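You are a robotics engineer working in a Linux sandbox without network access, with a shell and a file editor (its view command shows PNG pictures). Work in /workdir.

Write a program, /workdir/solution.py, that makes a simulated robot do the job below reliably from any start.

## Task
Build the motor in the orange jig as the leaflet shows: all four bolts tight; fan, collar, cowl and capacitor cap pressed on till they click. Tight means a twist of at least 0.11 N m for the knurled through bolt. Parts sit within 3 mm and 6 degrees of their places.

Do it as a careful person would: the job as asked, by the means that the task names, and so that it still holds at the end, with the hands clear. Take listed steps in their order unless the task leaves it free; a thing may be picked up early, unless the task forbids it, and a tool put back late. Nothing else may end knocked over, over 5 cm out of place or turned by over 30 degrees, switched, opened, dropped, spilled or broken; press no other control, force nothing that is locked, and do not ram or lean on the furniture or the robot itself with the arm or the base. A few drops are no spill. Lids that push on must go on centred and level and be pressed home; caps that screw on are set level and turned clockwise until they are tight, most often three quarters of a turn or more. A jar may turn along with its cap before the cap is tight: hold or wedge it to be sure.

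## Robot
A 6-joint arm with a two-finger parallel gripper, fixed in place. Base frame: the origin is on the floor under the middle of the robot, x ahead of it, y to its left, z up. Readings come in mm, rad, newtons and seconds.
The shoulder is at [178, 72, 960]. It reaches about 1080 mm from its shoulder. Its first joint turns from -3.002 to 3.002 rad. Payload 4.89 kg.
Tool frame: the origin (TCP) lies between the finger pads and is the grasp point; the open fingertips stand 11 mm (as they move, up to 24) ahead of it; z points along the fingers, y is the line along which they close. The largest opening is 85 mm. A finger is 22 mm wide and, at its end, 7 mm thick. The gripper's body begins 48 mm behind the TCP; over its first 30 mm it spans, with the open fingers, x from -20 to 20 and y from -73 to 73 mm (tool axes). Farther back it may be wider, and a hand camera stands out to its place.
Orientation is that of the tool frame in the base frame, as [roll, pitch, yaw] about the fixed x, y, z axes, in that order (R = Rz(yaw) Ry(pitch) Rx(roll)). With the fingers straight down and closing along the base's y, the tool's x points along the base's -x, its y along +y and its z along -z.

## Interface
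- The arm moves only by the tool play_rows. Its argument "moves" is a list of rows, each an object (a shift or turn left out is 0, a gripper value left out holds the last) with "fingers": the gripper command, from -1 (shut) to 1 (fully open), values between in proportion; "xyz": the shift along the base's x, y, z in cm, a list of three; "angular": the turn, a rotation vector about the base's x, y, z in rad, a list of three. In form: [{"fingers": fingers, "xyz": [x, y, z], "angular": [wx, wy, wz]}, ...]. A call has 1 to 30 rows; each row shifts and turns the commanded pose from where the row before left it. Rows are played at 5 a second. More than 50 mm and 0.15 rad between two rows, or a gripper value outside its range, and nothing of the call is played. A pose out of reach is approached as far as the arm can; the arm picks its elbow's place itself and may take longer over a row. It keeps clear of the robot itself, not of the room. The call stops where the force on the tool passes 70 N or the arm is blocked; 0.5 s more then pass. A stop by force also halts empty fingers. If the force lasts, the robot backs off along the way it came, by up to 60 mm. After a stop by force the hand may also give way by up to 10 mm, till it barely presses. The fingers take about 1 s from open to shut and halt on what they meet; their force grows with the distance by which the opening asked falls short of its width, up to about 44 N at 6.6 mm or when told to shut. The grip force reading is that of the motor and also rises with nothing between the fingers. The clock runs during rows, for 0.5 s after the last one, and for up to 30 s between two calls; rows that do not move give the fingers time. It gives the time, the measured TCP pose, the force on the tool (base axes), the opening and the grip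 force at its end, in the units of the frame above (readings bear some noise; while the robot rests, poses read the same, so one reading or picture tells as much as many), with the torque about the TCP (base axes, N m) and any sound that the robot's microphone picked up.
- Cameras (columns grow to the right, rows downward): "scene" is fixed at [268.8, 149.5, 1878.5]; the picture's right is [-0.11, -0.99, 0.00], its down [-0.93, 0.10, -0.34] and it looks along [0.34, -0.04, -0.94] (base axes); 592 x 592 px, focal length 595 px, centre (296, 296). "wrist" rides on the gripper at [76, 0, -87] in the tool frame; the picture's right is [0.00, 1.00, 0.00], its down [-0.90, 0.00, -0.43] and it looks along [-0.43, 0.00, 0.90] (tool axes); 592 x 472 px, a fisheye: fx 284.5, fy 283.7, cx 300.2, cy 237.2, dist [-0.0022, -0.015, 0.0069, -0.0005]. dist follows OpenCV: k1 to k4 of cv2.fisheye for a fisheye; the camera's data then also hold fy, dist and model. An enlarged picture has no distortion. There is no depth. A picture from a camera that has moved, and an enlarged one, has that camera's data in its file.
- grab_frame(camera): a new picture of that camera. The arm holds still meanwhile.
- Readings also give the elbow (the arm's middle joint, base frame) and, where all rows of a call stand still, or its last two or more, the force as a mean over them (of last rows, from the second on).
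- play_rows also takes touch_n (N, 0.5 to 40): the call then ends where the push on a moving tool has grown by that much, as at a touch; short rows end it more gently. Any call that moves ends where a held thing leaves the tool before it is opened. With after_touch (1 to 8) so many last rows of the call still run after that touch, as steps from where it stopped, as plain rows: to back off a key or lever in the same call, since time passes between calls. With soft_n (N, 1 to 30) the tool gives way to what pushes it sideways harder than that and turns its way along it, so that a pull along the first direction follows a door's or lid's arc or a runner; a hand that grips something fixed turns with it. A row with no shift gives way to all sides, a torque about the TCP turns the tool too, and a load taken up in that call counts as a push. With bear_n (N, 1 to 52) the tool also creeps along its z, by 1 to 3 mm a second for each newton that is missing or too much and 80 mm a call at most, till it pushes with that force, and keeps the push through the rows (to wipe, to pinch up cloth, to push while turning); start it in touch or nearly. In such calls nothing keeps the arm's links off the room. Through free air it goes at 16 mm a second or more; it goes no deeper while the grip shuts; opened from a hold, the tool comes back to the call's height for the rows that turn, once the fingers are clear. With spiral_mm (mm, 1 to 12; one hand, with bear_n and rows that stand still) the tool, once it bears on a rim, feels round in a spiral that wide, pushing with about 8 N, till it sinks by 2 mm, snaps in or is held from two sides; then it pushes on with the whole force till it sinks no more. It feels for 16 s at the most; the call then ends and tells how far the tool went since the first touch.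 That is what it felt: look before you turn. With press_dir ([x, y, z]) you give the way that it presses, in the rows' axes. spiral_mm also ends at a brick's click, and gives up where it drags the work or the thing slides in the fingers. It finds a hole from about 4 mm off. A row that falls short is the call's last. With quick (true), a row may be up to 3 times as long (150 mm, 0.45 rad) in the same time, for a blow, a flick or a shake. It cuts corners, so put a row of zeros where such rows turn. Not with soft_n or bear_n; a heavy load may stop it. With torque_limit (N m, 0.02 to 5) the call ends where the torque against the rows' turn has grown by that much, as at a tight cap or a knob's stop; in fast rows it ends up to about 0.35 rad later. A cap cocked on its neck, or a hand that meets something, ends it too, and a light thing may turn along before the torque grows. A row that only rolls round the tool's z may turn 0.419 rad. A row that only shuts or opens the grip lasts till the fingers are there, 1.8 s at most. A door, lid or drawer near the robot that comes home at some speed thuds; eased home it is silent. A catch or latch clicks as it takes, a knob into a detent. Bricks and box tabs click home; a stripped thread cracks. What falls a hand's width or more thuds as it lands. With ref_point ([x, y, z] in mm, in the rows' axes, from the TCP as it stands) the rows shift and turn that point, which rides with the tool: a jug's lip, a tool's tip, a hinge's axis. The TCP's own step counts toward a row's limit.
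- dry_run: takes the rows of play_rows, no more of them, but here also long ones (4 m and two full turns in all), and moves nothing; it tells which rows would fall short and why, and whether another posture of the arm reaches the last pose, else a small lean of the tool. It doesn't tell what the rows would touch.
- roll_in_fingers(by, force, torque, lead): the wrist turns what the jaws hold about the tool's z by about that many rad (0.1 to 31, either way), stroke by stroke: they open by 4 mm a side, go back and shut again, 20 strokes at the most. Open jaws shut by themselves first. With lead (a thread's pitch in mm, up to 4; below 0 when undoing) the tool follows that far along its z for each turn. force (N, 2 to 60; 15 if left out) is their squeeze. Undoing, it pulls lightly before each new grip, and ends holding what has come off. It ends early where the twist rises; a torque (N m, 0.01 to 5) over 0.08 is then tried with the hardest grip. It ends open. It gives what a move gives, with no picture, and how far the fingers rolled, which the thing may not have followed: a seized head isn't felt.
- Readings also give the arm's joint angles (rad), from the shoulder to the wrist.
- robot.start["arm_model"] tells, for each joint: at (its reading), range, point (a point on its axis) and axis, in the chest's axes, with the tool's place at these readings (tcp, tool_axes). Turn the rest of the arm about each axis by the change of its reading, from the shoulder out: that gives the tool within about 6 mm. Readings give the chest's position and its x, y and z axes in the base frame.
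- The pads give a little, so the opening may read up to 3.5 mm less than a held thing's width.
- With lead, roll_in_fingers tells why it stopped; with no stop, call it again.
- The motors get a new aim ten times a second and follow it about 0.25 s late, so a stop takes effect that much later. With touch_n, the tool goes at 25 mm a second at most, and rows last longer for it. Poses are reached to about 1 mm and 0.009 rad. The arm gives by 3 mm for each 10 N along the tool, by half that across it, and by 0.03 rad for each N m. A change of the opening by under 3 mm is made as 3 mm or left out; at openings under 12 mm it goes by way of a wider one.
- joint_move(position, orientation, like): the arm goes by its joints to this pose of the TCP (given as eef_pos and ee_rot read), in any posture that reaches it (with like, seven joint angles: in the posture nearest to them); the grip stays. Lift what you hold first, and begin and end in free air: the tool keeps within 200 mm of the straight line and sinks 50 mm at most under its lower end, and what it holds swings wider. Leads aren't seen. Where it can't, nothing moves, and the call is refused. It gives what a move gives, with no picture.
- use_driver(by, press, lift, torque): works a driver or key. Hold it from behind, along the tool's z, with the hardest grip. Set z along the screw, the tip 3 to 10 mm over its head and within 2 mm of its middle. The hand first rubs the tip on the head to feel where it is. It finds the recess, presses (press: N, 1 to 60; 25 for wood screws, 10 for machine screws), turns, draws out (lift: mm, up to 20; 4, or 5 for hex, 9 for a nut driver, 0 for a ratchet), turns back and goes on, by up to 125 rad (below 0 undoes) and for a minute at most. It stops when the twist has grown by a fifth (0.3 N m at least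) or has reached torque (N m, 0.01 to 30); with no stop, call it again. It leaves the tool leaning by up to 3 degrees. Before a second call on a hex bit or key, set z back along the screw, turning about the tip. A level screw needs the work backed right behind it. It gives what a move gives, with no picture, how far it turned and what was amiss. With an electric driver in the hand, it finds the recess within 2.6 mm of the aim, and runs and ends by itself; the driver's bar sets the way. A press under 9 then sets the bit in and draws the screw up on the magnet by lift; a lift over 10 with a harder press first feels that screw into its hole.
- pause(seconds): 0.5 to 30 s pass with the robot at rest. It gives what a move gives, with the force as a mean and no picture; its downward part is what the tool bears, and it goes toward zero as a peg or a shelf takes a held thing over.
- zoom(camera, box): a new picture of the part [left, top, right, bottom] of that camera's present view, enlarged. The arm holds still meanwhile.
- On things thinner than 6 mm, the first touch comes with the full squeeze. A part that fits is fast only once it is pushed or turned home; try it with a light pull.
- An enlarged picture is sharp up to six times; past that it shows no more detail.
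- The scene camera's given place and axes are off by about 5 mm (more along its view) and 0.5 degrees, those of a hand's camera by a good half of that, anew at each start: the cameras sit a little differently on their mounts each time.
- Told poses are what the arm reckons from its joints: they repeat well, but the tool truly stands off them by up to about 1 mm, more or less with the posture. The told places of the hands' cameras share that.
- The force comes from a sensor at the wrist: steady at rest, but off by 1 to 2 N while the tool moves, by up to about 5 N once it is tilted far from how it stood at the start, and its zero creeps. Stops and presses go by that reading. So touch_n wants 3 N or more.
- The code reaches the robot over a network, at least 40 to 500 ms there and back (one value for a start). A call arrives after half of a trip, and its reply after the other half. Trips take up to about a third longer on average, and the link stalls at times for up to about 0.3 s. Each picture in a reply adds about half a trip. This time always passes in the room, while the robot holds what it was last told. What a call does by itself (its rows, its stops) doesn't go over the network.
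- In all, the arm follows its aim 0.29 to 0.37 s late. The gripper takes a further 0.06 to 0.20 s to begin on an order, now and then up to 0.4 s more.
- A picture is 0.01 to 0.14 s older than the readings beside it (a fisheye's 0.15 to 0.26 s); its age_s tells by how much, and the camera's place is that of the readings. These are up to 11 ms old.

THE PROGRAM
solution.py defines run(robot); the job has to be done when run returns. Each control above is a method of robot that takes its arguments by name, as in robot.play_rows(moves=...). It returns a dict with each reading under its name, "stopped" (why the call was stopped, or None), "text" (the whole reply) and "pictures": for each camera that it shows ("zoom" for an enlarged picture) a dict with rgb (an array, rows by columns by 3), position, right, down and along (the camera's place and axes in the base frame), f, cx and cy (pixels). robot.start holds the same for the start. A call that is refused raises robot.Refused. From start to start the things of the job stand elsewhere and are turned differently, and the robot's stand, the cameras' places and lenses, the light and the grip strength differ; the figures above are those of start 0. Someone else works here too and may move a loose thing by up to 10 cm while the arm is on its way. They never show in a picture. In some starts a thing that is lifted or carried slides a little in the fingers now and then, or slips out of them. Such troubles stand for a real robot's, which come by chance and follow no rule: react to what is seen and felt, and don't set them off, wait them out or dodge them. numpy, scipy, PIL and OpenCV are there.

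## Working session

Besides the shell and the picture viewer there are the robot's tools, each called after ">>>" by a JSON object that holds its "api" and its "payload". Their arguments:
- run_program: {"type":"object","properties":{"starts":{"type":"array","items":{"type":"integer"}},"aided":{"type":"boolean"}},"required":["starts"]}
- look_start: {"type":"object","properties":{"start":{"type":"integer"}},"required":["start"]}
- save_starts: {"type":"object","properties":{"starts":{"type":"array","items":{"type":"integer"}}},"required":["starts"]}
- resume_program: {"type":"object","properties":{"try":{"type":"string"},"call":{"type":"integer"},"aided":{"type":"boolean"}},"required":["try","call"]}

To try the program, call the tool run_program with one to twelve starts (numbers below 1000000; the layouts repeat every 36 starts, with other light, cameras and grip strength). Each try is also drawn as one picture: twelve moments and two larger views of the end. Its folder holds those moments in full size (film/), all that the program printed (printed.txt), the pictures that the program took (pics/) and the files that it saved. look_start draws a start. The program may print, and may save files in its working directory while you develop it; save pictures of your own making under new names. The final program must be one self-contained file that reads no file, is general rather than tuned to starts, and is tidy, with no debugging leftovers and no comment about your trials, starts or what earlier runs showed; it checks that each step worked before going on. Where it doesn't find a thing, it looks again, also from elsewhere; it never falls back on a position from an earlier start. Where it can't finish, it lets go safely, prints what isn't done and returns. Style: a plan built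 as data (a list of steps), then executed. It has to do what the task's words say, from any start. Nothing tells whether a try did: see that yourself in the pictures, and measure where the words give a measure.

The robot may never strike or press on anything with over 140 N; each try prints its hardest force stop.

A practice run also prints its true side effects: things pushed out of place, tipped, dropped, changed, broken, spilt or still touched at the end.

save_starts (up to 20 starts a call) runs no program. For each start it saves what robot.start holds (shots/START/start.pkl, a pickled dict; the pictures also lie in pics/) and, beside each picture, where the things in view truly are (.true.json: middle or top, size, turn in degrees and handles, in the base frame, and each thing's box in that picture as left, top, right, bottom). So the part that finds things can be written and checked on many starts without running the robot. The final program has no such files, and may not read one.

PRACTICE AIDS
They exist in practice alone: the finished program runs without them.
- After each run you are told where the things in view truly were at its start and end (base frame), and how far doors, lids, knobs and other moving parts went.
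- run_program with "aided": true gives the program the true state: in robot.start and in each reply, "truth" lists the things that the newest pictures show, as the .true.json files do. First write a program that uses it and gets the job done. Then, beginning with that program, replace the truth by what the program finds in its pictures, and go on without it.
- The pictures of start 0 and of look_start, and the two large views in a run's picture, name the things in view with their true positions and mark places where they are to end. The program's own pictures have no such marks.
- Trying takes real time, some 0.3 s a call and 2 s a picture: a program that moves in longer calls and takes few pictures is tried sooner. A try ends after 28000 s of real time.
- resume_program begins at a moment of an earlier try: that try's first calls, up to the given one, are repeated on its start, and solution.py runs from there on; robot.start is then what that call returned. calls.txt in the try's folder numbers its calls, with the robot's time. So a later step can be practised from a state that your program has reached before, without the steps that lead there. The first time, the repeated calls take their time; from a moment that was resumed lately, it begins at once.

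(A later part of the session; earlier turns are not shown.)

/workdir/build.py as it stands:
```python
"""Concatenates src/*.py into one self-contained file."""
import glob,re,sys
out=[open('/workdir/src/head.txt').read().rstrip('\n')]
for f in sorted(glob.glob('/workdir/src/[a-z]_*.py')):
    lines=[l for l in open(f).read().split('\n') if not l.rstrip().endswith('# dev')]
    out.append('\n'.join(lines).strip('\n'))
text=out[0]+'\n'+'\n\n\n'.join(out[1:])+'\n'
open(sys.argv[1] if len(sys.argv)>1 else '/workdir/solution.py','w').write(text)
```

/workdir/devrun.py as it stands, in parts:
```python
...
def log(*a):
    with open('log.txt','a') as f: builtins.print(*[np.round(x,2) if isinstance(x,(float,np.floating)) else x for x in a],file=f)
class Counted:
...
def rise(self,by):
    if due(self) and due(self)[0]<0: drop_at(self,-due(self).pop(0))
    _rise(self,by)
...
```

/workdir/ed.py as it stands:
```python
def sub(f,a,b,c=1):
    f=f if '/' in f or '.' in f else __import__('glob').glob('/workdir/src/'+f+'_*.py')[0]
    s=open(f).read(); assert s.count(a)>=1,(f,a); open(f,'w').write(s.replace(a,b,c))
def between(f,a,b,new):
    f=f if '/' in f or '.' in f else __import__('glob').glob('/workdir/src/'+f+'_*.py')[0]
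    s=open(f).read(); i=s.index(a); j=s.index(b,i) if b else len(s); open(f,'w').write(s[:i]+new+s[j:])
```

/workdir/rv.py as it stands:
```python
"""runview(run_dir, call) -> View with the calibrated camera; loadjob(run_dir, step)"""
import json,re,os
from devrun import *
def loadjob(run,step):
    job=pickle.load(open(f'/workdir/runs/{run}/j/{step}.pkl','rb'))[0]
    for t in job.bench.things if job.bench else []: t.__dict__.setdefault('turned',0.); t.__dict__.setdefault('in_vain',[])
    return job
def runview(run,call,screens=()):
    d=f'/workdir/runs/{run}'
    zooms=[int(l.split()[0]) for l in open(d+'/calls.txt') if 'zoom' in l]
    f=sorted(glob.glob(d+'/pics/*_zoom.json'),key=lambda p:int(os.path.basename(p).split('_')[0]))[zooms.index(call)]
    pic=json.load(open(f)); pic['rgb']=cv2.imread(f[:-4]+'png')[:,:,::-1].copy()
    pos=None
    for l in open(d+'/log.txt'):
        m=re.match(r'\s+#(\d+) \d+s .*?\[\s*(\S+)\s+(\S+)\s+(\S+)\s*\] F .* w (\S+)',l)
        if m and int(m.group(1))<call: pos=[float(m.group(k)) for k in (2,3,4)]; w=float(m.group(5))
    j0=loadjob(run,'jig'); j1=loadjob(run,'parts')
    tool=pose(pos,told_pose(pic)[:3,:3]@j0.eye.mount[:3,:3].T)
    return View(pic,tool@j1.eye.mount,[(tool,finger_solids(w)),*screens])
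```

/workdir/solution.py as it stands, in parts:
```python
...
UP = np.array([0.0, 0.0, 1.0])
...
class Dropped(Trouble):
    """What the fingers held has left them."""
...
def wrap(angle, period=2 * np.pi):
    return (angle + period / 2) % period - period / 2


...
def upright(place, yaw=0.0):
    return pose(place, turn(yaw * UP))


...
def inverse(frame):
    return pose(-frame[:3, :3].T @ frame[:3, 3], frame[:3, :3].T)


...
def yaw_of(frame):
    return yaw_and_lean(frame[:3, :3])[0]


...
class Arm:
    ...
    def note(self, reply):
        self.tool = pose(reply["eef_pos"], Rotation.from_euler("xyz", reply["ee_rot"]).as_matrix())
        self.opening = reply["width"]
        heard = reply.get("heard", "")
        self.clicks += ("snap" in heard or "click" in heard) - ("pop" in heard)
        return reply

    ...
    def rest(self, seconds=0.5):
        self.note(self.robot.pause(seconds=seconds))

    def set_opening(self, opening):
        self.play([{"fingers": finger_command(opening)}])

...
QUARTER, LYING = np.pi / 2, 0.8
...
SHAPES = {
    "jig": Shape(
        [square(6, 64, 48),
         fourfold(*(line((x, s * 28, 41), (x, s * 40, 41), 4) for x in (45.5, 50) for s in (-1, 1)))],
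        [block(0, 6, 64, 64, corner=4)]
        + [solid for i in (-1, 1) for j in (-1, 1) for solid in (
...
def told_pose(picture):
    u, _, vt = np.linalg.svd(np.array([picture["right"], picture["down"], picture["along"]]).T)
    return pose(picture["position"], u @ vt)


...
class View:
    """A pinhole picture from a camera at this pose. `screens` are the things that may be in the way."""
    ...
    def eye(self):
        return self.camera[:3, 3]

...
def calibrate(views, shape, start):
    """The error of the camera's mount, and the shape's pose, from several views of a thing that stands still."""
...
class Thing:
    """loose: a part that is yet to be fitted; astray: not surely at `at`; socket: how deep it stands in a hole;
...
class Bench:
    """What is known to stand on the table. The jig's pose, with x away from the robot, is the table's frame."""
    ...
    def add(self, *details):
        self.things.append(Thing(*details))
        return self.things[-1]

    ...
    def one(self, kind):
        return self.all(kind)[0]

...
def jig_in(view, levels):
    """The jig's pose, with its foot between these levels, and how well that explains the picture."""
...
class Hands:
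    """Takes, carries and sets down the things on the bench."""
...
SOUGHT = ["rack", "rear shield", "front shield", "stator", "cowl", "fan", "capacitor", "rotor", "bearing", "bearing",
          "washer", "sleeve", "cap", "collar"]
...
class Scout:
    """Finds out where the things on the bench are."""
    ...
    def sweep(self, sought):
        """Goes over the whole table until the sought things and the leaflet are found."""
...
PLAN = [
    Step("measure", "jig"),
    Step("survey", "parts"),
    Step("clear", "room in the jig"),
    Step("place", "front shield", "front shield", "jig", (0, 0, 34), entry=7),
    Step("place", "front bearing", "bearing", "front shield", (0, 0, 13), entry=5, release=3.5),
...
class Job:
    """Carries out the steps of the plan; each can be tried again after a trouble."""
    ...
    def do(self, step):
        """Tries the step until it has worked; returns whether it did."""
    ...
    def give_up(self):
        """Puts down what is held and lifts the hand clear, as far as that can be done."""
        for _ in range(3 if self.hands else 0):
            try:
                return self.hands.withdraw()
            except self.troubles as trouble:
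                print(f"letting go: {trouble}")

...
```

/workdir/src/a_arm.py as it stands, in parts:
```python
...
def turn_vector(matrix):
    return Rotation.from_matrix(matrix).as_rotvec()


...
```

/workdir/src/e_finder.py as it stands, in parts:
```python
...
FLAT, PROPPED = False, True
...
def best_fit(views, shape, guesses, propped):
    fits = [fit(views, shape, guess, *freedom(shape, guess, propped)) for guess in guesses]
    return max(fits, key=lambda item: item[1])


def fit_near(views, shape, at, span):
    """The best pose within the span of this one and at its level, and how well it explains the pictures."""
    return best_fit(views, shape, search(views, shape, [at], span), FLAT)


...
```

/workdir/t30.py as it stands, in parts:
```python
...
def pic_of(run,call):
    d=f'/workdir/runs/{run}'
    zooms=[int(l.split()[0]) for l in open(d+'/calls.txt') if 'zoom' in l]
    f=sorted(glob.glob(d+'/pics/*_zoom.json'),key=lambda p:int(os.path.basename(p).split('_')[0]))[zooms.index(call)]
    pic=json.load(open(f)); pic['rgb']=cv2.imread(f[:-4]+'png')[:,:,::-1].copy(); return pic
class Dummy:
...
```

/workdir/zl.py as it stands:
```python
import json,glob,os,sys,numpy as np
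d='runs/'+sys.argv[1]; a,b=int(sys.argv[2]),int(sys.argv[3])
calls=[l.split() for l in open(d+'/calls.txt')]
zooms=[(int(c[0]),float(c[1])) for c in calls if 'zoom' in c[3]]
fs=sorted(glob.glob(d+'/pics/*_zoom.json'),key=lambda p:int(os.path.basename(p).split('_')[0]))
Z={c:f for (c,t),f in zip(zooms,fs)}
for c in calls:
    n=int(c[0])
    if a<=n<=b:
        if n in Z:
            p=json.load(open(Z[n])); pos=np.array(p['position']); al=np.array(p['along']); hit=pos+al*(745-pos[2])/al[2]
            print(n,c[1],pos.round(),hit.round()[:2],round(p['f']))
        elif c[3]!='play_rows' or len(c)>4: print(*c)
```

```bash
cd /workdir && cat > res398.py <<'E'
import os,sys; os.environ['OPENBLAS_NUM_THREADS']='1'; sys.path.insert(0,'/workdir')
from t30 import *
import devrun
def scene():
    run='052_start398'; job=Job(Dummy(pickle.load(open('/workdir/shots/398/start.pkl','rb'))))
    views=[View(p,told_pose(p)) for p in (pic_of(run,c) for c in range(4,17,2))]
    at,share=jig_in(views[0],(720,760)); at=upright(at[:3,3],np.pi/4+wrap(yaw_of(at)-np.pi/4,QUARTER))
    fix,at,share=calibrate(views,SHAPES['jig'],at); print('cal',at[:3,3],share)
    job.eye.mount=job.eye.mount@fix
    job.bench=b=Bench(at); job.hands=Hands(job.arm,job.eye,b); job.scout=Scout(job.hands); job.parts={'jig':b.one('jig')}
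    s=PLAN[3]; job.parts[s.name]=b.add(s.kind,at@upright(s.offset),False,s.entry)
    return job
def run(robot):
    job=scene(); b=job.bench
    job.arm.robot=Counted(robot,126); job.arm.note(robot.start); job.troubles=(robot.Refused,)+job.troubles
    last=job.arm.tool; job.arm.set_opening(85); job.hands.rise(120)
    kinds=list(SOUGHT); kinds.remove('bearing'); kinds.remove('front shield')
    sought=[Thing(k,None) for k in kinds]; job.scout.sweep(sought); log('left',[t.kind for t in sought])
    lost=job.parts['front bearing']=b.add('bearing',upright(last[:3,3]-25*UP)); lost.astray=True
    place=job.place
    def first(step):
        job.place=place; job.seat=job.parts['front shield'].at@upright(step.offset); raise Dropped('as in the try')
    job.place=first
    for step in PLAN[4:11]:
        NOW.update(job=job,step=step); log('==',step.name)
        if not job.do(step): job.give_up(); print('Not done',step.name); return
    print('done up to the washer')
if __name__=='__main__': scene()
E
printf "import os,sys; os.environ['OPENBLAS_NUM_THREADS']='1'; sys.path.insert(0,'/workdir')\nfrom res398 import run\n" > solution.py; grep -n "__main__" t30.py; python3 -c "import json;print('398' in json.load(open('faults.json')))"
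```

```text
34:if __name__=='__main__':
False
```

```bash
cd /workdir && python3 res398.py
```

```text
cal [425.22 522.96 741.29] 0.9755102040816327
```

>>> {"api": "resume_program", "payload": {"try": "052_start398", "call": 126, "aided": true}}

```text
start 398: the program ran to its end; ended at 2128 s after 635 calls; force stops 0; side effects: none; picture: runs/054_start398/film.png
truly, at the start (base frame, mm): front end shield middle [195.0, 552.0, 749.0], turned -23.0 degrees; ball bearing middle [531.0, 398.0, 744.0], turned -77.0 degrees; teal motor stator middle [368.0, 637.0, 777.0], turned -141.0 degrees; motor rotor middle [756.0, 184.0, 760.0], turned 180.0 degrees; brass spacer sleeve middle [310.0, 377.0, 749.0], turned 90.0 degrees; ball bearing middle [784.0, 491.0, 744.0], turned -70.0 degrees; red fibre washer middle [534.0, 228.0, 755.0], turned -58.0 degrees; rear end shield middle [241.0, 732.0, 750.0], turned 76.0 degrees; white run capacitor middle [440.0, 333.0, 767.0], turned 81.0 degrees; knurled through bolt middle [641.0, 434.0, 790.0], turned -45.0 degrees; knurled through bolt middle [663.0, 412.0, 790.0], turned -45.0 degrees; knurled through bolt middle [686.0, 389.0, 790.0], turned -45.0 degrees; knurled through bolt middle [709.0, 366.0, 790.0], turned -45.0 degrees; white cooling fan middle [617.0, 308.0, 751.0], turned 14.0 degrees; black fan collar middle [502.0, 646.0, 744.0], turned -86.0 degrees; teal fan cowl middle [208.0, 937.0, 769.0], turned 51.0 degrees
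truly, at the end (base frame, mm): 
cal [425.22 522.96 741.29] 0.9755102040816327
front bearing: as in the try
front bearing: the bearing is not to be seen
front bearing: the bearing is not to be seen
front bearing: the bearing is not to be seen
front bearing: the bearing is not where it was
front bearing: the bearing is not to be seen
front bearing: the bearing is not to be seen
Not done front bearing
```

```bash
cd /workdir && ls -d runs/05[34]*; grep -v -E "play_|scan |hold" runs/054_start398/log.txt | uniq | cut -c1-165 | head -40; grep "scan bearing" runs/054_start398/log.txt | sed -n '1,14p' | cut -c1-150
```

```text
runs/054_start398
   #150 size stator: moved [ 1.34 -1.58  2.27] [-3.3 -1.7 90. ] share 0.40 at [379.8 643.5   2.2] 
   #165 size stator: moved [ 1.75 -2.91 -0.01] [ 0.   0.  -0.7] share 0.24 at [379.5 642.4   0. ] 
   #191 size stator: moved [-1.94  1.67  0.02] [ -0.1  -0.  179.9] share 0.43 at [376.1 646.4  -0. ] 
   #202 size rotor: moved [-0.18 -2.08  0.  ] [0.  0.  0.1] share 0.42 at [756.2 103.   20.4] 
   #208 size stator: moved [ 0.72  1.9  -0.2 ] [ 0.   0.  89.8] share 0.27 at [378.5 646.8  -0.2] 
   #221 size stator: moved [0.85 2.   0.82] [ 2.5 -2.9 90.2] share 0.42 at [377.7 648.1   0.7] 
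   #230 size stator: moved [-0.81  0.42  0.13] [-0.1  0.1  0.2] share 0.29 at [376.8 646.8  -0.1] 
   #243 size stator: moved [ 0.39 -2.25  0.1 ] [-0.   0.1 -0. ] share 0.44 at [377.6 644.2   0.2] 
   #252 size stator: moved [-0.29  0.95 -0.21] [-0.   0.  90.3] share 0.27 at [377.1 647.2  -0.2] 
   #270 size stator: moved [-0.01  0.32  0.42] [-0.  0. -0.] share 0.42 at [377.5 644.1   0.4] 
left []
== front bearing
!! front bearing: as in the try
   #273 locate bearing: moved [-1.91 -0.73  0.1 ] [ 0. -0. -0.] share 0.15 at [423.3 522.2  47.1] 
   aside front shield 0 40
   #346 locate front shield: moved [ 0.28  1.69 -0.02] [ 0.  -0.  -0.1] share 0.91 at [425.5 524.7  34. ] 
   #348 locate front shield: moved [-0.28  0.21 -0.14] [ 0.  -0.   0.1] share 0.93 at [425.2 524.9  33.8] 
   lowered -0.33 [0.31 0.18] [-0.5 -2.5  5. ]
   #359 locate front shield: moved [0.4  0.01 0.03] [-0.  -0.   0.1] share 0.90 at [213.5 522.8   0. ] 
!! front bearing: the bearing is not to be seen
   #362 locate bearing: moved [-2.91 -3.66 -0.14] [-0.  0.  0.] share 0.22 at [422.3 519.3  46.9] 
   #371 size bearing: moved [-1.4  -1.32  3.49] [-2.1  2.1  0. ] share 0.36 at [425.1 525.    9.5] 
   #380 size bearing: moved [ 0.04 -1.99  3.  ] [3.9 0.  0.1] share 0.37 at [425.4 525.4   9.1] 
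   #389 size bearing: moved [-1.    0.82  3.13] [ 4.   0.4 -0. ] share 0.38 at [425.5 525.5   9.2] 
!! front bearing: the bearing is not to be seen
   #456 locate bearing: moved [-3.62 -2.71 -0.05] [-0.  0.  0.] share 0.19 at [421.6 520.3  46.9] 
   #465 size bearing: moved [-0.77 -0.88  2.55] [ 4.1 -0.  -0. ] share 0.38 at [425.7 525.6   8.6] 
   #474 size bearing: moved [ 0.03 -2.1   3.  ] [ 4.  -2.5 -0. ] share 0.33 at [425.8 525.5   9. ] 
   #483 size bearing: moved [-1.8   0.88  3.86] [4.1 0.7 0. ] share 0.36 at [425.1 525.4   9.9] 
!! front bearing: the bearing is not to be seen
   #550 locate bearing: moved [-3.44 -4.67  0.02] [-0. -0. -0.] share 0.19 at [421.8 518.3  47. ] 
   #559 size bearing: moved [-1.52 -1.63  2.41] [0.4 2.2 0. ] share 0.34 at [425.1 524.9   8.5] 
   #568 size bearing: moved [-0.6  -2.02  3.28] [0.4 2.9 0. ] share 0.40 at [424.9 525.3   9.3] 
   aside bearing 0 30
   #570 locate bearing: moved [ 0.35  0.33 -0.43] [-0.  0.  0.] share 0.49 at [425.2 525.6   8.9] 
   #572 locate bearing: moved [-0.41 -0.27 -0.47] [-0.  0.  0.] share 0.41 at [424.8 525.3   8.4] 
!! front bearing: the bearing is not where it was
   #575 locate bearing: moved [-3.22 -3.5  -0.09] [-0.  0.  0.] share 0.23 at [422.  519.5  46.9] 
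   #584 size bearing: moved [-0.85 -0.81  3.09] [ 4.1 -1.   0.2] share 0.38 at [425.7 525.7   9.1] 
   #593 size bearing: moved [ 0.13 -2.37  2.9 ] [ 2.2  1.4 -0. ] share 0.39 at [425.5 525.3   8.9] 
   #140 scan bearing: moved [-0.14 -0.23 -0.07] [-0.  0.  0.] share 0.97 at [785.4 492.2  -0.1] 
   #280 scan bearing: moved [ 0.38 -0.19  0.03] [ 0. -0. -0.] share 0.25 at [534.6 228.1   9. ] 
   #365 scan bearing: moved [ 0.11 -0.23  0.04] [ 0. -0. -0.] share 1.00 at [426.5 526.3   6. ] 
   #374 scan bearing: moved [ 0.1  -0.11  0.05] [ 0.  0. -0.] share 0.97 at [425.4 527.4   6.1] 
   #383 scan bearing: moved [-0.09 -0.24  0.06] [-0. -0. -0.] share 1.00 at [426.5 524.7   6.1] 
   #459 scan bearing: moved [ 0.05 -0.23  0.04] [ 0. -0. -0.] share 0.99 at [426.4 526.5   6. ] 
   #468 scan bearing: moved [ 0.24 -0.18  0.03] [ 0.  0. -0.] share 0.99 at [425.7 527.6   6. ] 
   #477 scan bearing: moved [-0.2  -0.19  0.04] [-0. -0. -0.] share 1.00 at [426.9 524.6   6. ] 
   #553 scan bearing: moved [-0.1  -0.1   0.07] [ 0. -0. -0.] share 1.00 at [426.6 526.5   6.1] 
   #562 scan bearing: moved [ 0.2  -0.12 -0.02] [-0. -0.  0.] share 0.98 at [425.5 527.3   6. ] 
   #578 scan bearing: moved [ 0.06 -0.17  0.05] [ 0. -0. -0.] share 0.99 at [426.5 526.5   6.1] 
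   #587 scan bearing: moved [ 0.15 -0.08 -0.02] [-0. -0.  0.] share 0.98 at [425.3 527.7   6. ] 
   #596 scan bearing: moved [-0.12 -0.19  0.03] [-0. -0. -0.] share 0.99 at [426.5 524.9   6. ] 
   #672 scan bearing: moved [-0.03 -0.18  0.06] [ 0. -0. -0.] share 1.00 at [426.5 526.7   6.1] 
```

```bash
cd /workdir && cp old/built_052.py solution.py
python3 zl.py 052_start398 1 100 | awk '{printf "%s | ", $0} NR%3==0{print ""}' | cut -c1-175; cat runs/052_start398/pics/$(ls runs/052_start398/pics | grep zoom.json | head -1); grep -h calibrated runs/051_start*/log.txt runs/044_start*/log.txt | cut -c1-100
```

```text
2 7.9 [ 369.  466. 1127.] [497. 594.] 589 | 4 12.3 [ 376.  466. 1008.] [464. 555.] 692 | 6 17.4 [ 482.  461. 1008.] [398. 556.] 692 | 
8 24.6 [ 371.  573. 1008.] [467. 490.] 692 | 10 29.8 [304. 396. 951.] [484. 576.] 692 | 12 34.0 [ 456.  547. 1018.] [456. 548.] 692 | 
14 37.6 [ 439.  530. 1020.] [530. 622.] 536 | 16 42.1 [465. 356. 958.] [415. 592.] 696 | 18 47.9 [ 575.  478. 1129.] [705. 609.] 286 | 
19 49.4 [ 575.  478. 1129.] [705. 609.] 370 | 20 50.4 [ 575.  478. 1129.] [705. 609.] 1204 | 21 51.1 [ 575.  478. 1129.] [705. 609.] 1692 | 
22 52.3 [ 575.  478. 1129.] [705. 609.] 1769 | 23 53.1 [ 575.  478. 1129.] [705. 609.] 1867 | 24 53.9 [ 575.  478. 1129.] [705. 609.] 1200 | 
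25 55.3 [ 575.  478. 1129.] [705. 609.] 588 | 26 56.3 [ 575.  478. 1129.] [705. 609.] 866 | 27 57.1 [ 575.  478. 1129.] [705. 609.] 940 | 
28 58.0 [ 575.  478. 1129.] [705. 609.] 1132 | 29 58.8 [ 575.  478. 1129.] [705. 609.] 1132 | 30 59.5 [ 575.  478. 1129.] [705. 609.] 1132 | 
31 62.7 [ 575.  478. 1129.] [705. 609.] 347 | 32 66.9 [ 575.  478. 1129.] [705. 609.] 1169 | 33 67.8 [ 575.  478. 1129.] [705. 609.] 1814 | 
34 68.8 [ 575.  478. 1129.] [705. 609.] 853 | 35 69.5 [ 575.  478. 1129.] [705. 609.] 853 | 36 70.5 [ 575.  478. 1129.] [705. 609.] 1122 | 
37 71.4 [ 575.  478. 1129.] [705. 609.] 1574 | 39 76.3 [345. 570. 982.] [395. 671.] 606 | 41 80.8 [430. 581. 982.] [362. 670.] 610 | 
43 86.9 [297. 639. 982.] [410. 640.] 602 | 45 98.9 [ 382.  668. 1129.] [513. 798.] 287 | 46 99.8 [ 382.  668. 1129.] [513. 798.] 866 | 
47 101.2 [ 382.  668. 1129.] [513. 798.] 1004 | 48 102.0 [ 382.  668. 1129.] [513. 798.] 1752 | 49 103.0 [ 382.  668. 1129.] [513. 798.] 953 | 
50 103.9 [ 382.  668. 1129.] [513. 798.] 824 | 51 104.7 [ 382.  668. 1129.] [513. 798.] 1198 | 52 108.0 [ 382.  668. 1129.] [513. 798.] 876 | 
54 115.8 [ 120.  777. 1131.] [304. 963.] 350 | 55 117.3 [ 120.  777. 1131.] [304. 963.] 1562 | 56 118.3 [ 120.  777. 1131.] [304. 963.] 1194 | 
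58 124.7 [  27.  684. 1130.] [156. 816.] 286 | 59 126.2 [  27.  684. 1130.] [156. 816.] 1100 | 60 127.1 [  27.  684. 1130.] [156. 816.] 1532 | 
61 128.0 [  27.  684. 1130.] [156. 816.] 1350 | 62 128.7 [  27.  684. 1130.] [156. 816.] 1400 | 63 132.1 [  27.  684. 1130.] [156. 816.] 1054 | 
64 135.8 [  27.  684. 1130.] [156. 816.] 863 | 66 140.2 [ 215.  499. 1130.] [344. 626.] 287 | 67 141.1 [ 215.  499. 1130.] [344. 626.] 1036 | 
68 144.8 [ 215.  499. 1130.] [344. 626.] 1302 | 70 149.1 [ 406.  306. 1130.] [536. 438.] 286 | 71 152.2 [ 406.  306. 1130.] [536. 438.] 902 | 
72 153.2 [ 406.  306. 1130.] [536. 438.] 1512 | 74 158.5 [682. 160. 966.] [783. 187.] 599 | 76 163.0 [744. 107. 965.] [766. 210.] 595 | 
78 169.1 [701. 239. 966.] [770. 160.] 597 | 80 187.3 [165. 482. 917.] [197. 558.] 717 | 82 189.8 [166. 480. 872.] [189. 537.] 592 | 
86 195.6 [166. 481. 874.] [190. 538.] 504 | 88 201.9 s pause | 92 210.1 [ 396.  473. 1042.] [475. 589.] 1087 | 
94 213.5 [ 389.  465. 1090.] [484. 599.] 287 | 95 228.5 [ 389.  465. 1090.] [484. 599.] 1013 | 97 233.1 [319. 408. 974.] [378. 502.] 797 | 
99 237.6 [403. 413. 975.] [345. 507.] 800 | 
{"position": [369.0, 466.0, 1127.4], "right": [-0.7084, 0.7059, -0.0005], "down": [0.6376, 0.64, 0.4287], "along": [0.3029, 0.3033, -0.9035], "f": 588.6, "cx": 296.4, "cy": 479.9, "age_s": 0.209}   calibrated [ 1.48 -0.6   1.81] [619.89  70.09 739.98] 0.99
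   calibrated [ 0.57 -1.38 -3.69] [530.44 488.02 739.98] 0.95
   calibrated [ 4.44 -1.15 -1.8 ] [530.31 558.47 740.48] 0.99
   calibrated [0.2  2.94 5.11] [ 487.89 -530.38  739.34] 0.96
   calibrated [-0.31  0.1   1.21] [495.09 452.51 740.1 ] 0.93
   calibrated [ 0.89 -1.81  1.79] [530.23 629.1  739.64] 0.98
   calibrated [4.6  1.77 2.19] [600.67 559.3  739.85] 1.0
   calibrated [-1.76 -3.5  -0.31] [ 670.38 -180.69  739.76] 0.99
   calibrated [-0.15  1.16  4.3 ] [ 557.94 -317.17  739.21] 0.99
   calibrated [ 0.38 -1.78 -0.15] [459.37 558.72 739.74] 0.98
   calibrated [ 0.02 -1.51  3.76] [494.89 594.19 740.08] 0.98
   calibrated [-0.55 -2.73  1.01] [424.49 523.44 740.14] 1.0
   calibrated [ 1.16 -0.81 -3.98] [620.05  69.53 739.42] 0.98
   calibrated [-1.83 -0.71  4.56] [423.76 523.7  740.05] 0.96
   calibrated [-2.76 -0.38 -0.16] [530.04 487.95 739.79] 0.97
   calibrated [ 1.01 -3.87  3.18] [494.82 523.24 740.15] 0.98
   calibrated [-1.12 -2.43  1.98] [530.38 558.67 739.89] 0.99
   calibrated [ 3.26  3.66 -0.64] [494.97 523.11 739.42] 0.97
   calibrated [ 2.64 -1.94  1.07] [424.03 523.37 739.69] 0.97
   calibrated [ 1.56 -0.02  0.34] [494.57 452.79 740.2 ] 0.97
   calibrated [0.57 2.63 5.73] [600.3  559.23 739.94] 0.99
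   calibrated [-0.51 -0.2   1.08] [ 670.19 -180.45  740.14] 0.91
```

```bash
cd /workdir && cat > t44.py <<'E'
from t30 import *
def cal(run):
    views=[View(p,told_pose(p)) for p in (pic_of(run,c) for c in range(4,17,2))]
    v=views[0]; at,share=jig_in(v,(720,760)); 
    fix,at,share=calibrate(views,SHAPES['jig'],at); print(run,'fix',fix[:3,3].round(2),np.degrees(turn_vector(fix[:3,:3])).round(2),'jig',at[:3,3].round(2),round(share,2)); return fix,at
fix,at=cal('052_start398')
def stator(run,calls):
    vs=[View(p,told_pose(p)@fix) for p in (pic_of(run,c) for c in calls)]; sh=SHAPES['stator']
    g=upright([368+11.5*np.cos(np.radians(39)),637+11.5*np.sin(np.radians(39)),at[2,3]],np.radians(-141))
    one=[fit_near([v],sh,g,6) for v in vs]
    print(run,[(a[:3,3].round(1).tolist(),round(s,2)) for a,s in one],'joint',round(best_fit(vs,sh,[one[0][0]],PROPPED)[1],2))
stator('052_start398',(39,41,43))
z=[int(l.split()[0]) for l in open('runs/054_start398/calls.txt') if 'zoom' in l]; print(len(z),len(glob.glob('runs/054_start398/pics/*zoom.json')),z[:3])
s=pickle.load(open('shots/398/start.pkl','rb')); j=Job(Dummy(s)); print(j.eye.mount.round(4)); print(s['eef_pos'],s['ee_rot'],{k:v for k,v in s['pictures']['wrist'].items() if k!='rgb'})
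s=pickle.load(open('shots/341/start.pkl','rb')); j=Job(Dummy(s)); print(j.eye.mount.round(4))
E
python3 t44.py
```

```text
052_start398 fix [ 3.96 -1.9  -2.08] [-0.26  0.1   0.02] jig [425.21 522.94 741.28] 0.97
052_start398 [([377.7, 644.4, 741.1], np.float64(0.95)), ([377.7, 644.2, 740.9], np.float64(0.92)), ([377.9, 644.2, 741.1], np.float64(0.95))] joint 0.9
416 341 [2, 4, 6]
[[  0.    -0.9   -0.43  74.9 ]
 [  1.     0.    -0.    -0.53]
 [  0.    -0.43   0.9  -88.  ]
 [  0.     0.     0.     1.  ]]
[600.8, -16.5, 1044.3] [3.141, 0.0, -3.14] {'position': array([ 525.9,  -17.2, 1132.3]), 'right': array([-0.,  1., -0.]), 'down': array([0.9 , 0.  , 0.43]), 'along': array([ 0.43,  0.  , -0.9 ]), 'f': 284.5, 'cx': 300.2, 'cy': 237.2, 'fy': 283.7, 'dist': array([-0.  , -0.01,  0.01, -0.  ]), 'model': 'fisheye', 'age_s': 0.201}
[[  0.    -0.9   -0.43  77.  ]
 [  1.     0.     0.     0.38]
 [ -0.    -0.43   0.9  -87.5 ]
 [  0.     0.     0.     1.  ]]
```

```bash
cd /workdir && python3 - <<'E'
from ed import *
sub('res398.py','    job.eye.mount=job.eye.mount@fix\n','    job.fix=fix\n')
sub('res398.py','job.hands.rise(120)\n','job.hands.rise(120)\n    job.arm.rest(1.0); job.eye.mount=inverse(job.arm.tool)@told_pose(job.arm.robot.zoom(camera="wrist",box=[100,100,300,300])["pictures"]["zoom"])@job.fix\n')
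E
printf "import os,sys; os.environ['OPENBLAS_NUM_THREADS']='1'; sys.path.insert(0,'/workdir')\nfrom res398 import run\n" > solution.py
```

```text
(no output)
```

>>> {"api": "resume_program", "payload": {"try": "052_start398", "call": 126, "aided": false}}

```text
start 398: the program ran to its end; ended at 1104 s after 317 calls; force stops 0; side effects: none; picture: runs/055_start398/film.png
truly, at the start (base frame, mm): front end shield middle [195.0, 552.0, 749.0], turned -23.0 degrees; ball bearing middle [531.0, 398.0, 744.0], turned -77.0 degrees; teal motor stator middle [368.0, 637.0, 777.0], turned -141.0 degrees; motor rotor middle [756.0, 184.0, 760.0], turned 180.0 degrees; brass spacer sleeve middle [310.0, 377.0, 749.0], turned 90.0 degrees; ball bearing middle [784.0, 491.0, 744.0], turned -70.0 degrees; red fibre washer middle [534.0, 228.0, 755.0], turned -58.0 degrees; rear end shield middle [241.0, 732.0, 750.0], turned 76.0 degrees; white run capacitor middle [440.0, 333.0, 767.0], turned 81.0 degrees; knurled through bolt middle [641.0, 434.0, 790.0], turned -45.0 degrees; knurled through bolt middle [663.0, 412.0, 790.0], turned -45.0 degrees; knurled through bolt middle [686.0, 389.0, 790.0], turned -45.0 degrees; knurled through bolt middle [709.0, 366.0, 790.0], turned -45.0 degrees; white cooling fan middle [617.0, 308.0, 751.0], turned 14.0 degrees; black fan collar middle [502.0, 646.0, 744.0], turned -86.0 degrees; teal fan cowl middle [208.0, 937.0, 769.0], turned 51.0 degrees
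truly, at the end (base frame, mm): front end shield middle [424.0, 523.0, 783.0], turned -45.0 degrees; teal motor stator middle [432.0, 514.0, 819.0], turned -45.0 degrees; motor rotor middle [425.0, 522.0, 826.0], turned 145.0 degrees; brass spacer sleeve middle [65.0, 670.0, 749.0], turned 75.0 degrees; ball bearing middle [784.0, 491.0, 744.0], turned -70.0 degrees; red fibre washer middle [534.0, 228.0, 755.0], turned -58.0 degrees; rear end shield middle [241.0, 732.0, 750.0], turned 76.0 degrees; white run capacitor middle [440.0, 333.0, 767.0], turned 81.0 degrees; knurled through bolt middle [641.0, 434.0, 790.0], turned -45.0 degrees; knurled through bolt middle [663.0, 412.0, 790.0], turned -45.0 degrees; knurled through bolt middle [686.0, 389.0, 790.0], turned -45.0 degrees; knurled through bolt middle [709.0, 366.0, 790.0], turned -45.0 degrees; white cooling fan middle [617.0, 308.0, 751.0], turned 14.0 degrees; black fan collar middle [502.0, 646.0, 744.0], turned -86.0 degrees; teal fan cowl middle [208.0, 937.0, 769.0], turned 51.0 degrees; black capacitor cap middle [479.0, 433.0, 747.0], turned 124.0 degrees
cal [425.22 522.96 741.29] 0.9755102040816327
front bearing: as in the try
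sleeve: the sleeve is not seen in the fingers
sleeve: the sleeve is not seen in the fingers
sleeve: the sleeve is not seen in the fingers
sleeve: the sleeve is not seen in the fingers
sleeve: the sleeve is not seen in the fingers
sleeve: the sleeve is not seen in the fingers
sleeve: the sleeve is not seen in the fingers
letting go: a part slipped out of the fingers
Not done sleeve
```

```bash
cd /workdir && cp old/built_052.py solution.py; awk '/== front bearing/,/== stator/' runs/055_start398/log.txt | grep -v -E "play_|hold-loose" | uniq | cut -c1-150 | head -24; awk '/== sleeve/,0' runs/055_start398/log.txt | grep -v -E "play_|hold-loose" | uniq | cut -c1-150 | head -32
```

```text
== front bearing
!! front bearing: as in the try
   #228 locate bearing: moved [ 0.58  1.   -0.24] [-0.  0.  0.] share 0.97 at [425.8 524.   46.8] 
== stator
== sleeve
   grasp sleeve 0 0 16
   #305 locate sleeve: moved [-1.   -0.34 -0.46] [0. 0. 0.] share 0.92 at [310.6 376.7  -0.4] 
   #307 locate sleeve: moved [0.48 0.47 0.1 ] [-0. -0. -0.] share 0.94 at [311.  377.2  -0.3] 
   #311 hold sleeve: moved [ 0.11  0.11 -0.16] [ 0.  0. -0.] share 0.11 at [310.9 377.1  13.1] 
!! sleeve: the sleeve is not seen in the fingers
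      #312 824s pause {'seconds': 1.0} [310.7 377.1 787.5] F [-0.5, -0.9, -0.3] w 15.7  
   #315 hold sleeve: moved [ 0.04 -0.13  0.08] [-0.1 -0.1  0. ] share 0.17 at [310.8 377.   44.4] 
   #323 scan sleeve: moved [ 0.23 -0.21  0.02] [ 0. -0. -0.] share 0.92 at [193.  543.9   0. ] 
   grasp sleeve 0 0 16
   #325 locate sleeve: moved [-0.14 -0.39 -0.24] [ 0. -0. -0.] share 0.97 at [192.9 543.6  -0.2] 
   #327 locate sleeve: moved [ 0.16  0.13 -0.28] [ 0.  -0.1 -0. ] share 0.90 at [193.1 543.7  -0.5] 
   #331 hold sleeve: moved [-0.01 -0.04  0.07] [-0.  -0.1  0. ] share 0.23 at [192.8 543.3  14. ] 
!! sleeve: the sleeve is not seen in the fingers
      #332 866s pause {'seconds': 1.0} [192.9 543.5 786.9] F [-0.7, -0.8, -0.1] w 16.1  
   #335 hold sleeve: moved [-0.01 -0.03  0.06] [ 0.  -0.1  0. ] share 0.20 at [193.6 544.4  43.4] 
   #343 scan sleeve: moved [ 0.44 -0.18  0.01] [ 0.  0. -0.] share 0.91 at [ 65.5 671.    0. ] 
   grasp sleeve 0 0 16
   #345 locate sleeve: moved [-0.13 -0.83 -0.27] [0. 0. 0.] share 0.95 at [ 65.4 670.2  -0.3] 
   #347 locate sleeve: moved [-0.1   0.24 -0.32] [0. 0. 0.] share 0.91 at [ 65.3 670.4  -0.6] 
   #351 hold sleeve: moved [ 0.06 -0.15  0.03] [-0. -0.  0.] share 0.20 at [ 64.9 669.8  14. ] 
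!! sleeve: the sleeve is not seen in the fingers
      #352 908s pause {'seconds': 1.0} [ 65.  670.2 787.1] F [-0.5, -0.9, -0.7] w 15.7  
   #355 hold sleeve: moved [0.07 0.01 0.06] [-0.  0. -0.] share 0.15 at [ 65.2 670.7  44.2] 
   #363 scan sleeve: moved [ 0.16 -0.16 -0.01] [0. 0. 0.] share 0.92 at [172.5 564.7  -0. ] 
   grasp sleeve 0 0 16
   #365 locate sleeve: moved [-0.08 -0.81 -0.42] [ 0. -0. -0.] share 0.98 at [172.5 563.9  -0.4] 
   #367 locate sleeve: moved [ 0.12  0.08 -0.18] [-0. -0. -0.] share 0.92 at [172.6 563.9  -0.6] 
   #371 hold sleeve: moved [-0.11  0.02  0.01] [-0.1 -0.  -0. ] share 0.27 at [172.3 563.8  13.1] 
   #373 hold sleeve: moved [ 0.03 -0.08  0.03] [-0. -0. -0.] share 0.24 at [427.  521.8 179.4] 
!! sleeve: the sleeve is not seen in the fingers
      #374 955s pause {'seconds': 1.0} [427.  521.6 953.1] F [-0.8, -1.0, 0.2] w 16.1  
```

```bash
cd /workdir; md5sum solution.py old/built_052.py; head -c 400 solution.py; ls runs | tail -5; ls runs/055_start398 | head -60; cat res398.py
```

```text
3d51246716af16dd808150a5f95597e1  solution.py
3d51246716af16dd808150a5f95597e1  old/built_052.py
"""Builds the fan motor in the orange jig, as the leaflet shows.

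The hand's camera finds every thing by its colours and measures it by fitting a model of its edges. PLAN lists the
steps; each checks its own outcome, and is tried again, with a new search for its part, if that is not right.
"""
from dataclasses import dataclass

import cv2
import numpy as np
from scipy.spatial.transform import Rota052_start405
052_start406
052_start407
054_start398
055_start398
calls.txt
film
film.png
log.txt
o_133_scan_rack_85.jpg
o_136_scan_stator_43.jpg
o_138_scan_fan_6.jpg
o_143_scan_bearing_6.jpg
o_146_scan_cap_4.jpg
o_147_scan_collar_87.jpg
o_153_size_stator_34.jpg
o_153_size_stator_4.jpg
o_153_size_stator_84.jpg
o_156_scan_rear_shield_87.jpg
o_161_scan_stator_87.jpg
o_167_size_stator_34.jpg
o_167_size_stator_81.jpg
o_167_size_stator_84.jpg
o_170_scan_cowl_81.jpg
o_179_scan_stator_75.jpg
o_184_scan_capacitor_75.jpg
o_186_scan_washer_75.jpg
o_188_scan_sleeve_28.jpg
o_189_scan_stator_25.jpg
o_195_size_stator_28.jpg
o_195_size_stator_66.jpg
o_195_size_stator_69.jpg
o_198_scan_rotor_72.jpg
o_199_scan_washer_25.jpg
o_200_scan_stator_16.jpg
o_206_size_rotor_25.jpg
o_206_size_rotor_28.jpg
o_206_size_rotor_72.jpg
o_212_size_stator_25.jpg
o_212_size_stator_28.jpg
o_212_size_stator_72.jpg
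o_219_scan_stator_75.jpg
o_225_size_stator_16.jpg
o_225_size_stator_28.jpg
o_225_size_stator_72.jpg
o_228_locate_bearing_4.jpg
o_230_locate_stator_4.jpg
o_232_locate_stator_4.jpg
o_237_hold_stator_4.jpg
o_239_hold_stator_4.jpg
o_244_hold_stator_87.jpg
o_260_hold_stator_87.jpg
o_266_locate_stator_4.jpg
o_268_locate_rack_4.jpg
o_270_locate_rotor_4.jpg
o_272_locate_rotor_4.jpg
o_276_hold_rotor_4.jpg
o_278_hold_rotor_4.jpg
o_278_mark_rack_4.jpg
o_284_locate_rotor_4.jpg
o_286_locate_rotor_4.jpg
o_288_locate_rotor_4.jpg
o_292_hold_rotor_4.jpg
o_294_hold_rotor_4.jpg
o_294_mark_stator_4.jpg
import os,sys; os.environ['OPENBLAS_NUM_THREADS']='1'; sys.path.insert(0,'/workdir')
from t30 import *
import devrun
def scene():
    run='052_start398'; job=Job(Dummy(pickle.load(open('/workdir/shots/398/start.pkl','rb'))))
    views=[View(p,told_pose(p)) for p in (pic_of(run,c) for c in range(4,17,2))]
    at,share=jig_in(views[0],(720,760)); at=upright(at[:3,3],np.pi/4+wrap(yaw_of(at)-np.pi/4,QUARTER))
    fix,at,share=calibrate(views,SHAPES['jig'],at); print('cal',at[:3,3],share)
    job.fix=fix
    job.bench=b=Bench(at); job.hands=Hands(job.arm,job.eye,b); job.scout=Scout(job.hands); job.parts={'jig':b.one('jig')}
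    s=PLAN[3]; job.parts[s.name]=b.add(s.kind,at@upright(s.offset),False,s.entry)
    return job
def run(robot):
    job=scene(); b=job.bench
    job.arm.robot=Counted(robot,126); job.arm.note(robot.start); job.troubles=(robot.Refused,)+job.troubles
    last=job.arm.tool; job.arm.set_opening(85); job.hands.rise(120)
    job.arm.rest(1.0); job.eye.mount=inverse(job.arm.tool)@told_pose(job.arm.robot.zoom(camera="wrist",box=[100,100,300,300])["pictures"]["zoom"])@job.fix
    kinds=list(SOUGHT); kinds.remove('bearing'); kinds.remove('front shield')
    sought=[Thing(k,None) for k in kinds]; job.scout.sweep(sought); log('left',[t.kind for t in sought])
    lost=job.parts['front bearing']=b.add('bearing',upright(last[:3,3]-25*UP)); lost.astray=True
    place=job.place
    def first(step):
        job.place=place; job.seat=job.parts['front shield'].at@upright(step.offset); raise Dropped('as in the try')
    job.place=first
    for step in PLAN[4:11]:
        NOW.update(job=job,step=step); log('==',step.name)
        if not job.do(step): job.give_up(); print('Not done',step.name); return
    print('done up to the washer')
if __name__=='__main__': scene()
```

```bash
cd /workdir; wc -l src/*.py solution.py; diff -r old/src_052 src | head -200
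```

```text
   230 src/a_arm.py
   194 src/b_shapes.py
   265 src/c_vision.py
   198 src/d_bench.py
   140 src/e_finder.py
    31 src/f_eye.py
   388 src/g_hands.py
   226 src/h_scout.py
   286 src/i_job.py
  1923 solution.py
  3881 total
Binary files old/src_052/__pycache__/a_arm.cpython-313.pyc and src/__pycache__/a_arm.cpython-313.pyc differ
Binary files old/src_052/__pycache__/b_shapes.cpython-313.pyc and src/__pycache__/b_shapes.cpython-313.pyc differ
Binary files old/src_052/__pycache__/d_bench.cpython-313.pyc and src/__pycache__/d_bench.cpython-313.pyc differ
Binary files old/src_052/__pycache__/h_scout.cpython-313.pyc and src/__pycache__/h_scout.cpython-313.pyc differ
Binary files old/src_052/__pycache__/i_job.cpython-313.pyc and src/__pycache__/i_job.cpython-313.pyc differ
diff -r old/src_052/d_bench.py src/d_bench.py
105a106,110
>     def in_line(self, kind, point, eye):
>         """Whether the top of a known thing of this kind lies in the line of sight to the point."""
>         tops = [apply(thing.at, thing.shape.height * UP) for thing in self.all(kind) if not thing.astray]
>         return any(np.linalg.norm(np.cross(top - eye, unit(point - eye))) < 5 for top in tops)
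> 
diff -r old/src_052/h_scout.py src/h_scout.py
88c88,89
<                         and (foot not in feet or bench.gap(place) < 3)]
---
>                         and (foot not in feet or bench.gap(place) < 3)
>                         and not bench.in_line(thing.kind, place + top, view.eye)]
183c184
<         """Goes over the whole table until the sought things and the leaflet are found."""
---
>         """Goes over the whole table for the leaflet and the sought things; those not found stay in `sought`."""
197,198d197
<         if sought:
<             raise Trouble("not to be seen: " + ", ".join(thing.kind for thing in sought))
201,202c200,203
<         self.bench.things = self.bench.all("jig")
<         self.sweep([Thing(kind, None) for kind in SOUGHT])
---
>         self.bench.things, sought = self.bench.all("jig"), [Thing(kind, None) for kind in SOUGHT]
>         self.sweep(sought)
>         if sought:
>             raise Trouble("not to be seen: " + ", ".join(thing.kind for thing in sought))
diff -r old/src_052/i_job.py src/i_job.py
76a77,86
>                 if thing.astray:
>                     self.uncover(thing)
>                     raise Trouble(f"the {thing.kind} is not to be seen")
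> 
>     def uncover(self, lost):
>         """A lost part may have rolled under the motor's first part: takes that off again, if nothing is on it yet."""
>         fitted = [thing for thing in self.parts.values() if not thing.loose and thing.kind != "jig"]
>         if len(fitted) == 1:
>             lost.at, fitted[0].loose = self.bench.frame, True
>             self.set_aside(fitted[0], self.hands.choose_grasp)
215a226,229
>         """Puts the part on its seat; but first the one that it belongs on, if that had to come off."""
>         if self.parts[step.on].loose:
>             self.clear(step)
>             self.place(next(earlier for earlier in PLAN if earlier.name == step.on))
```

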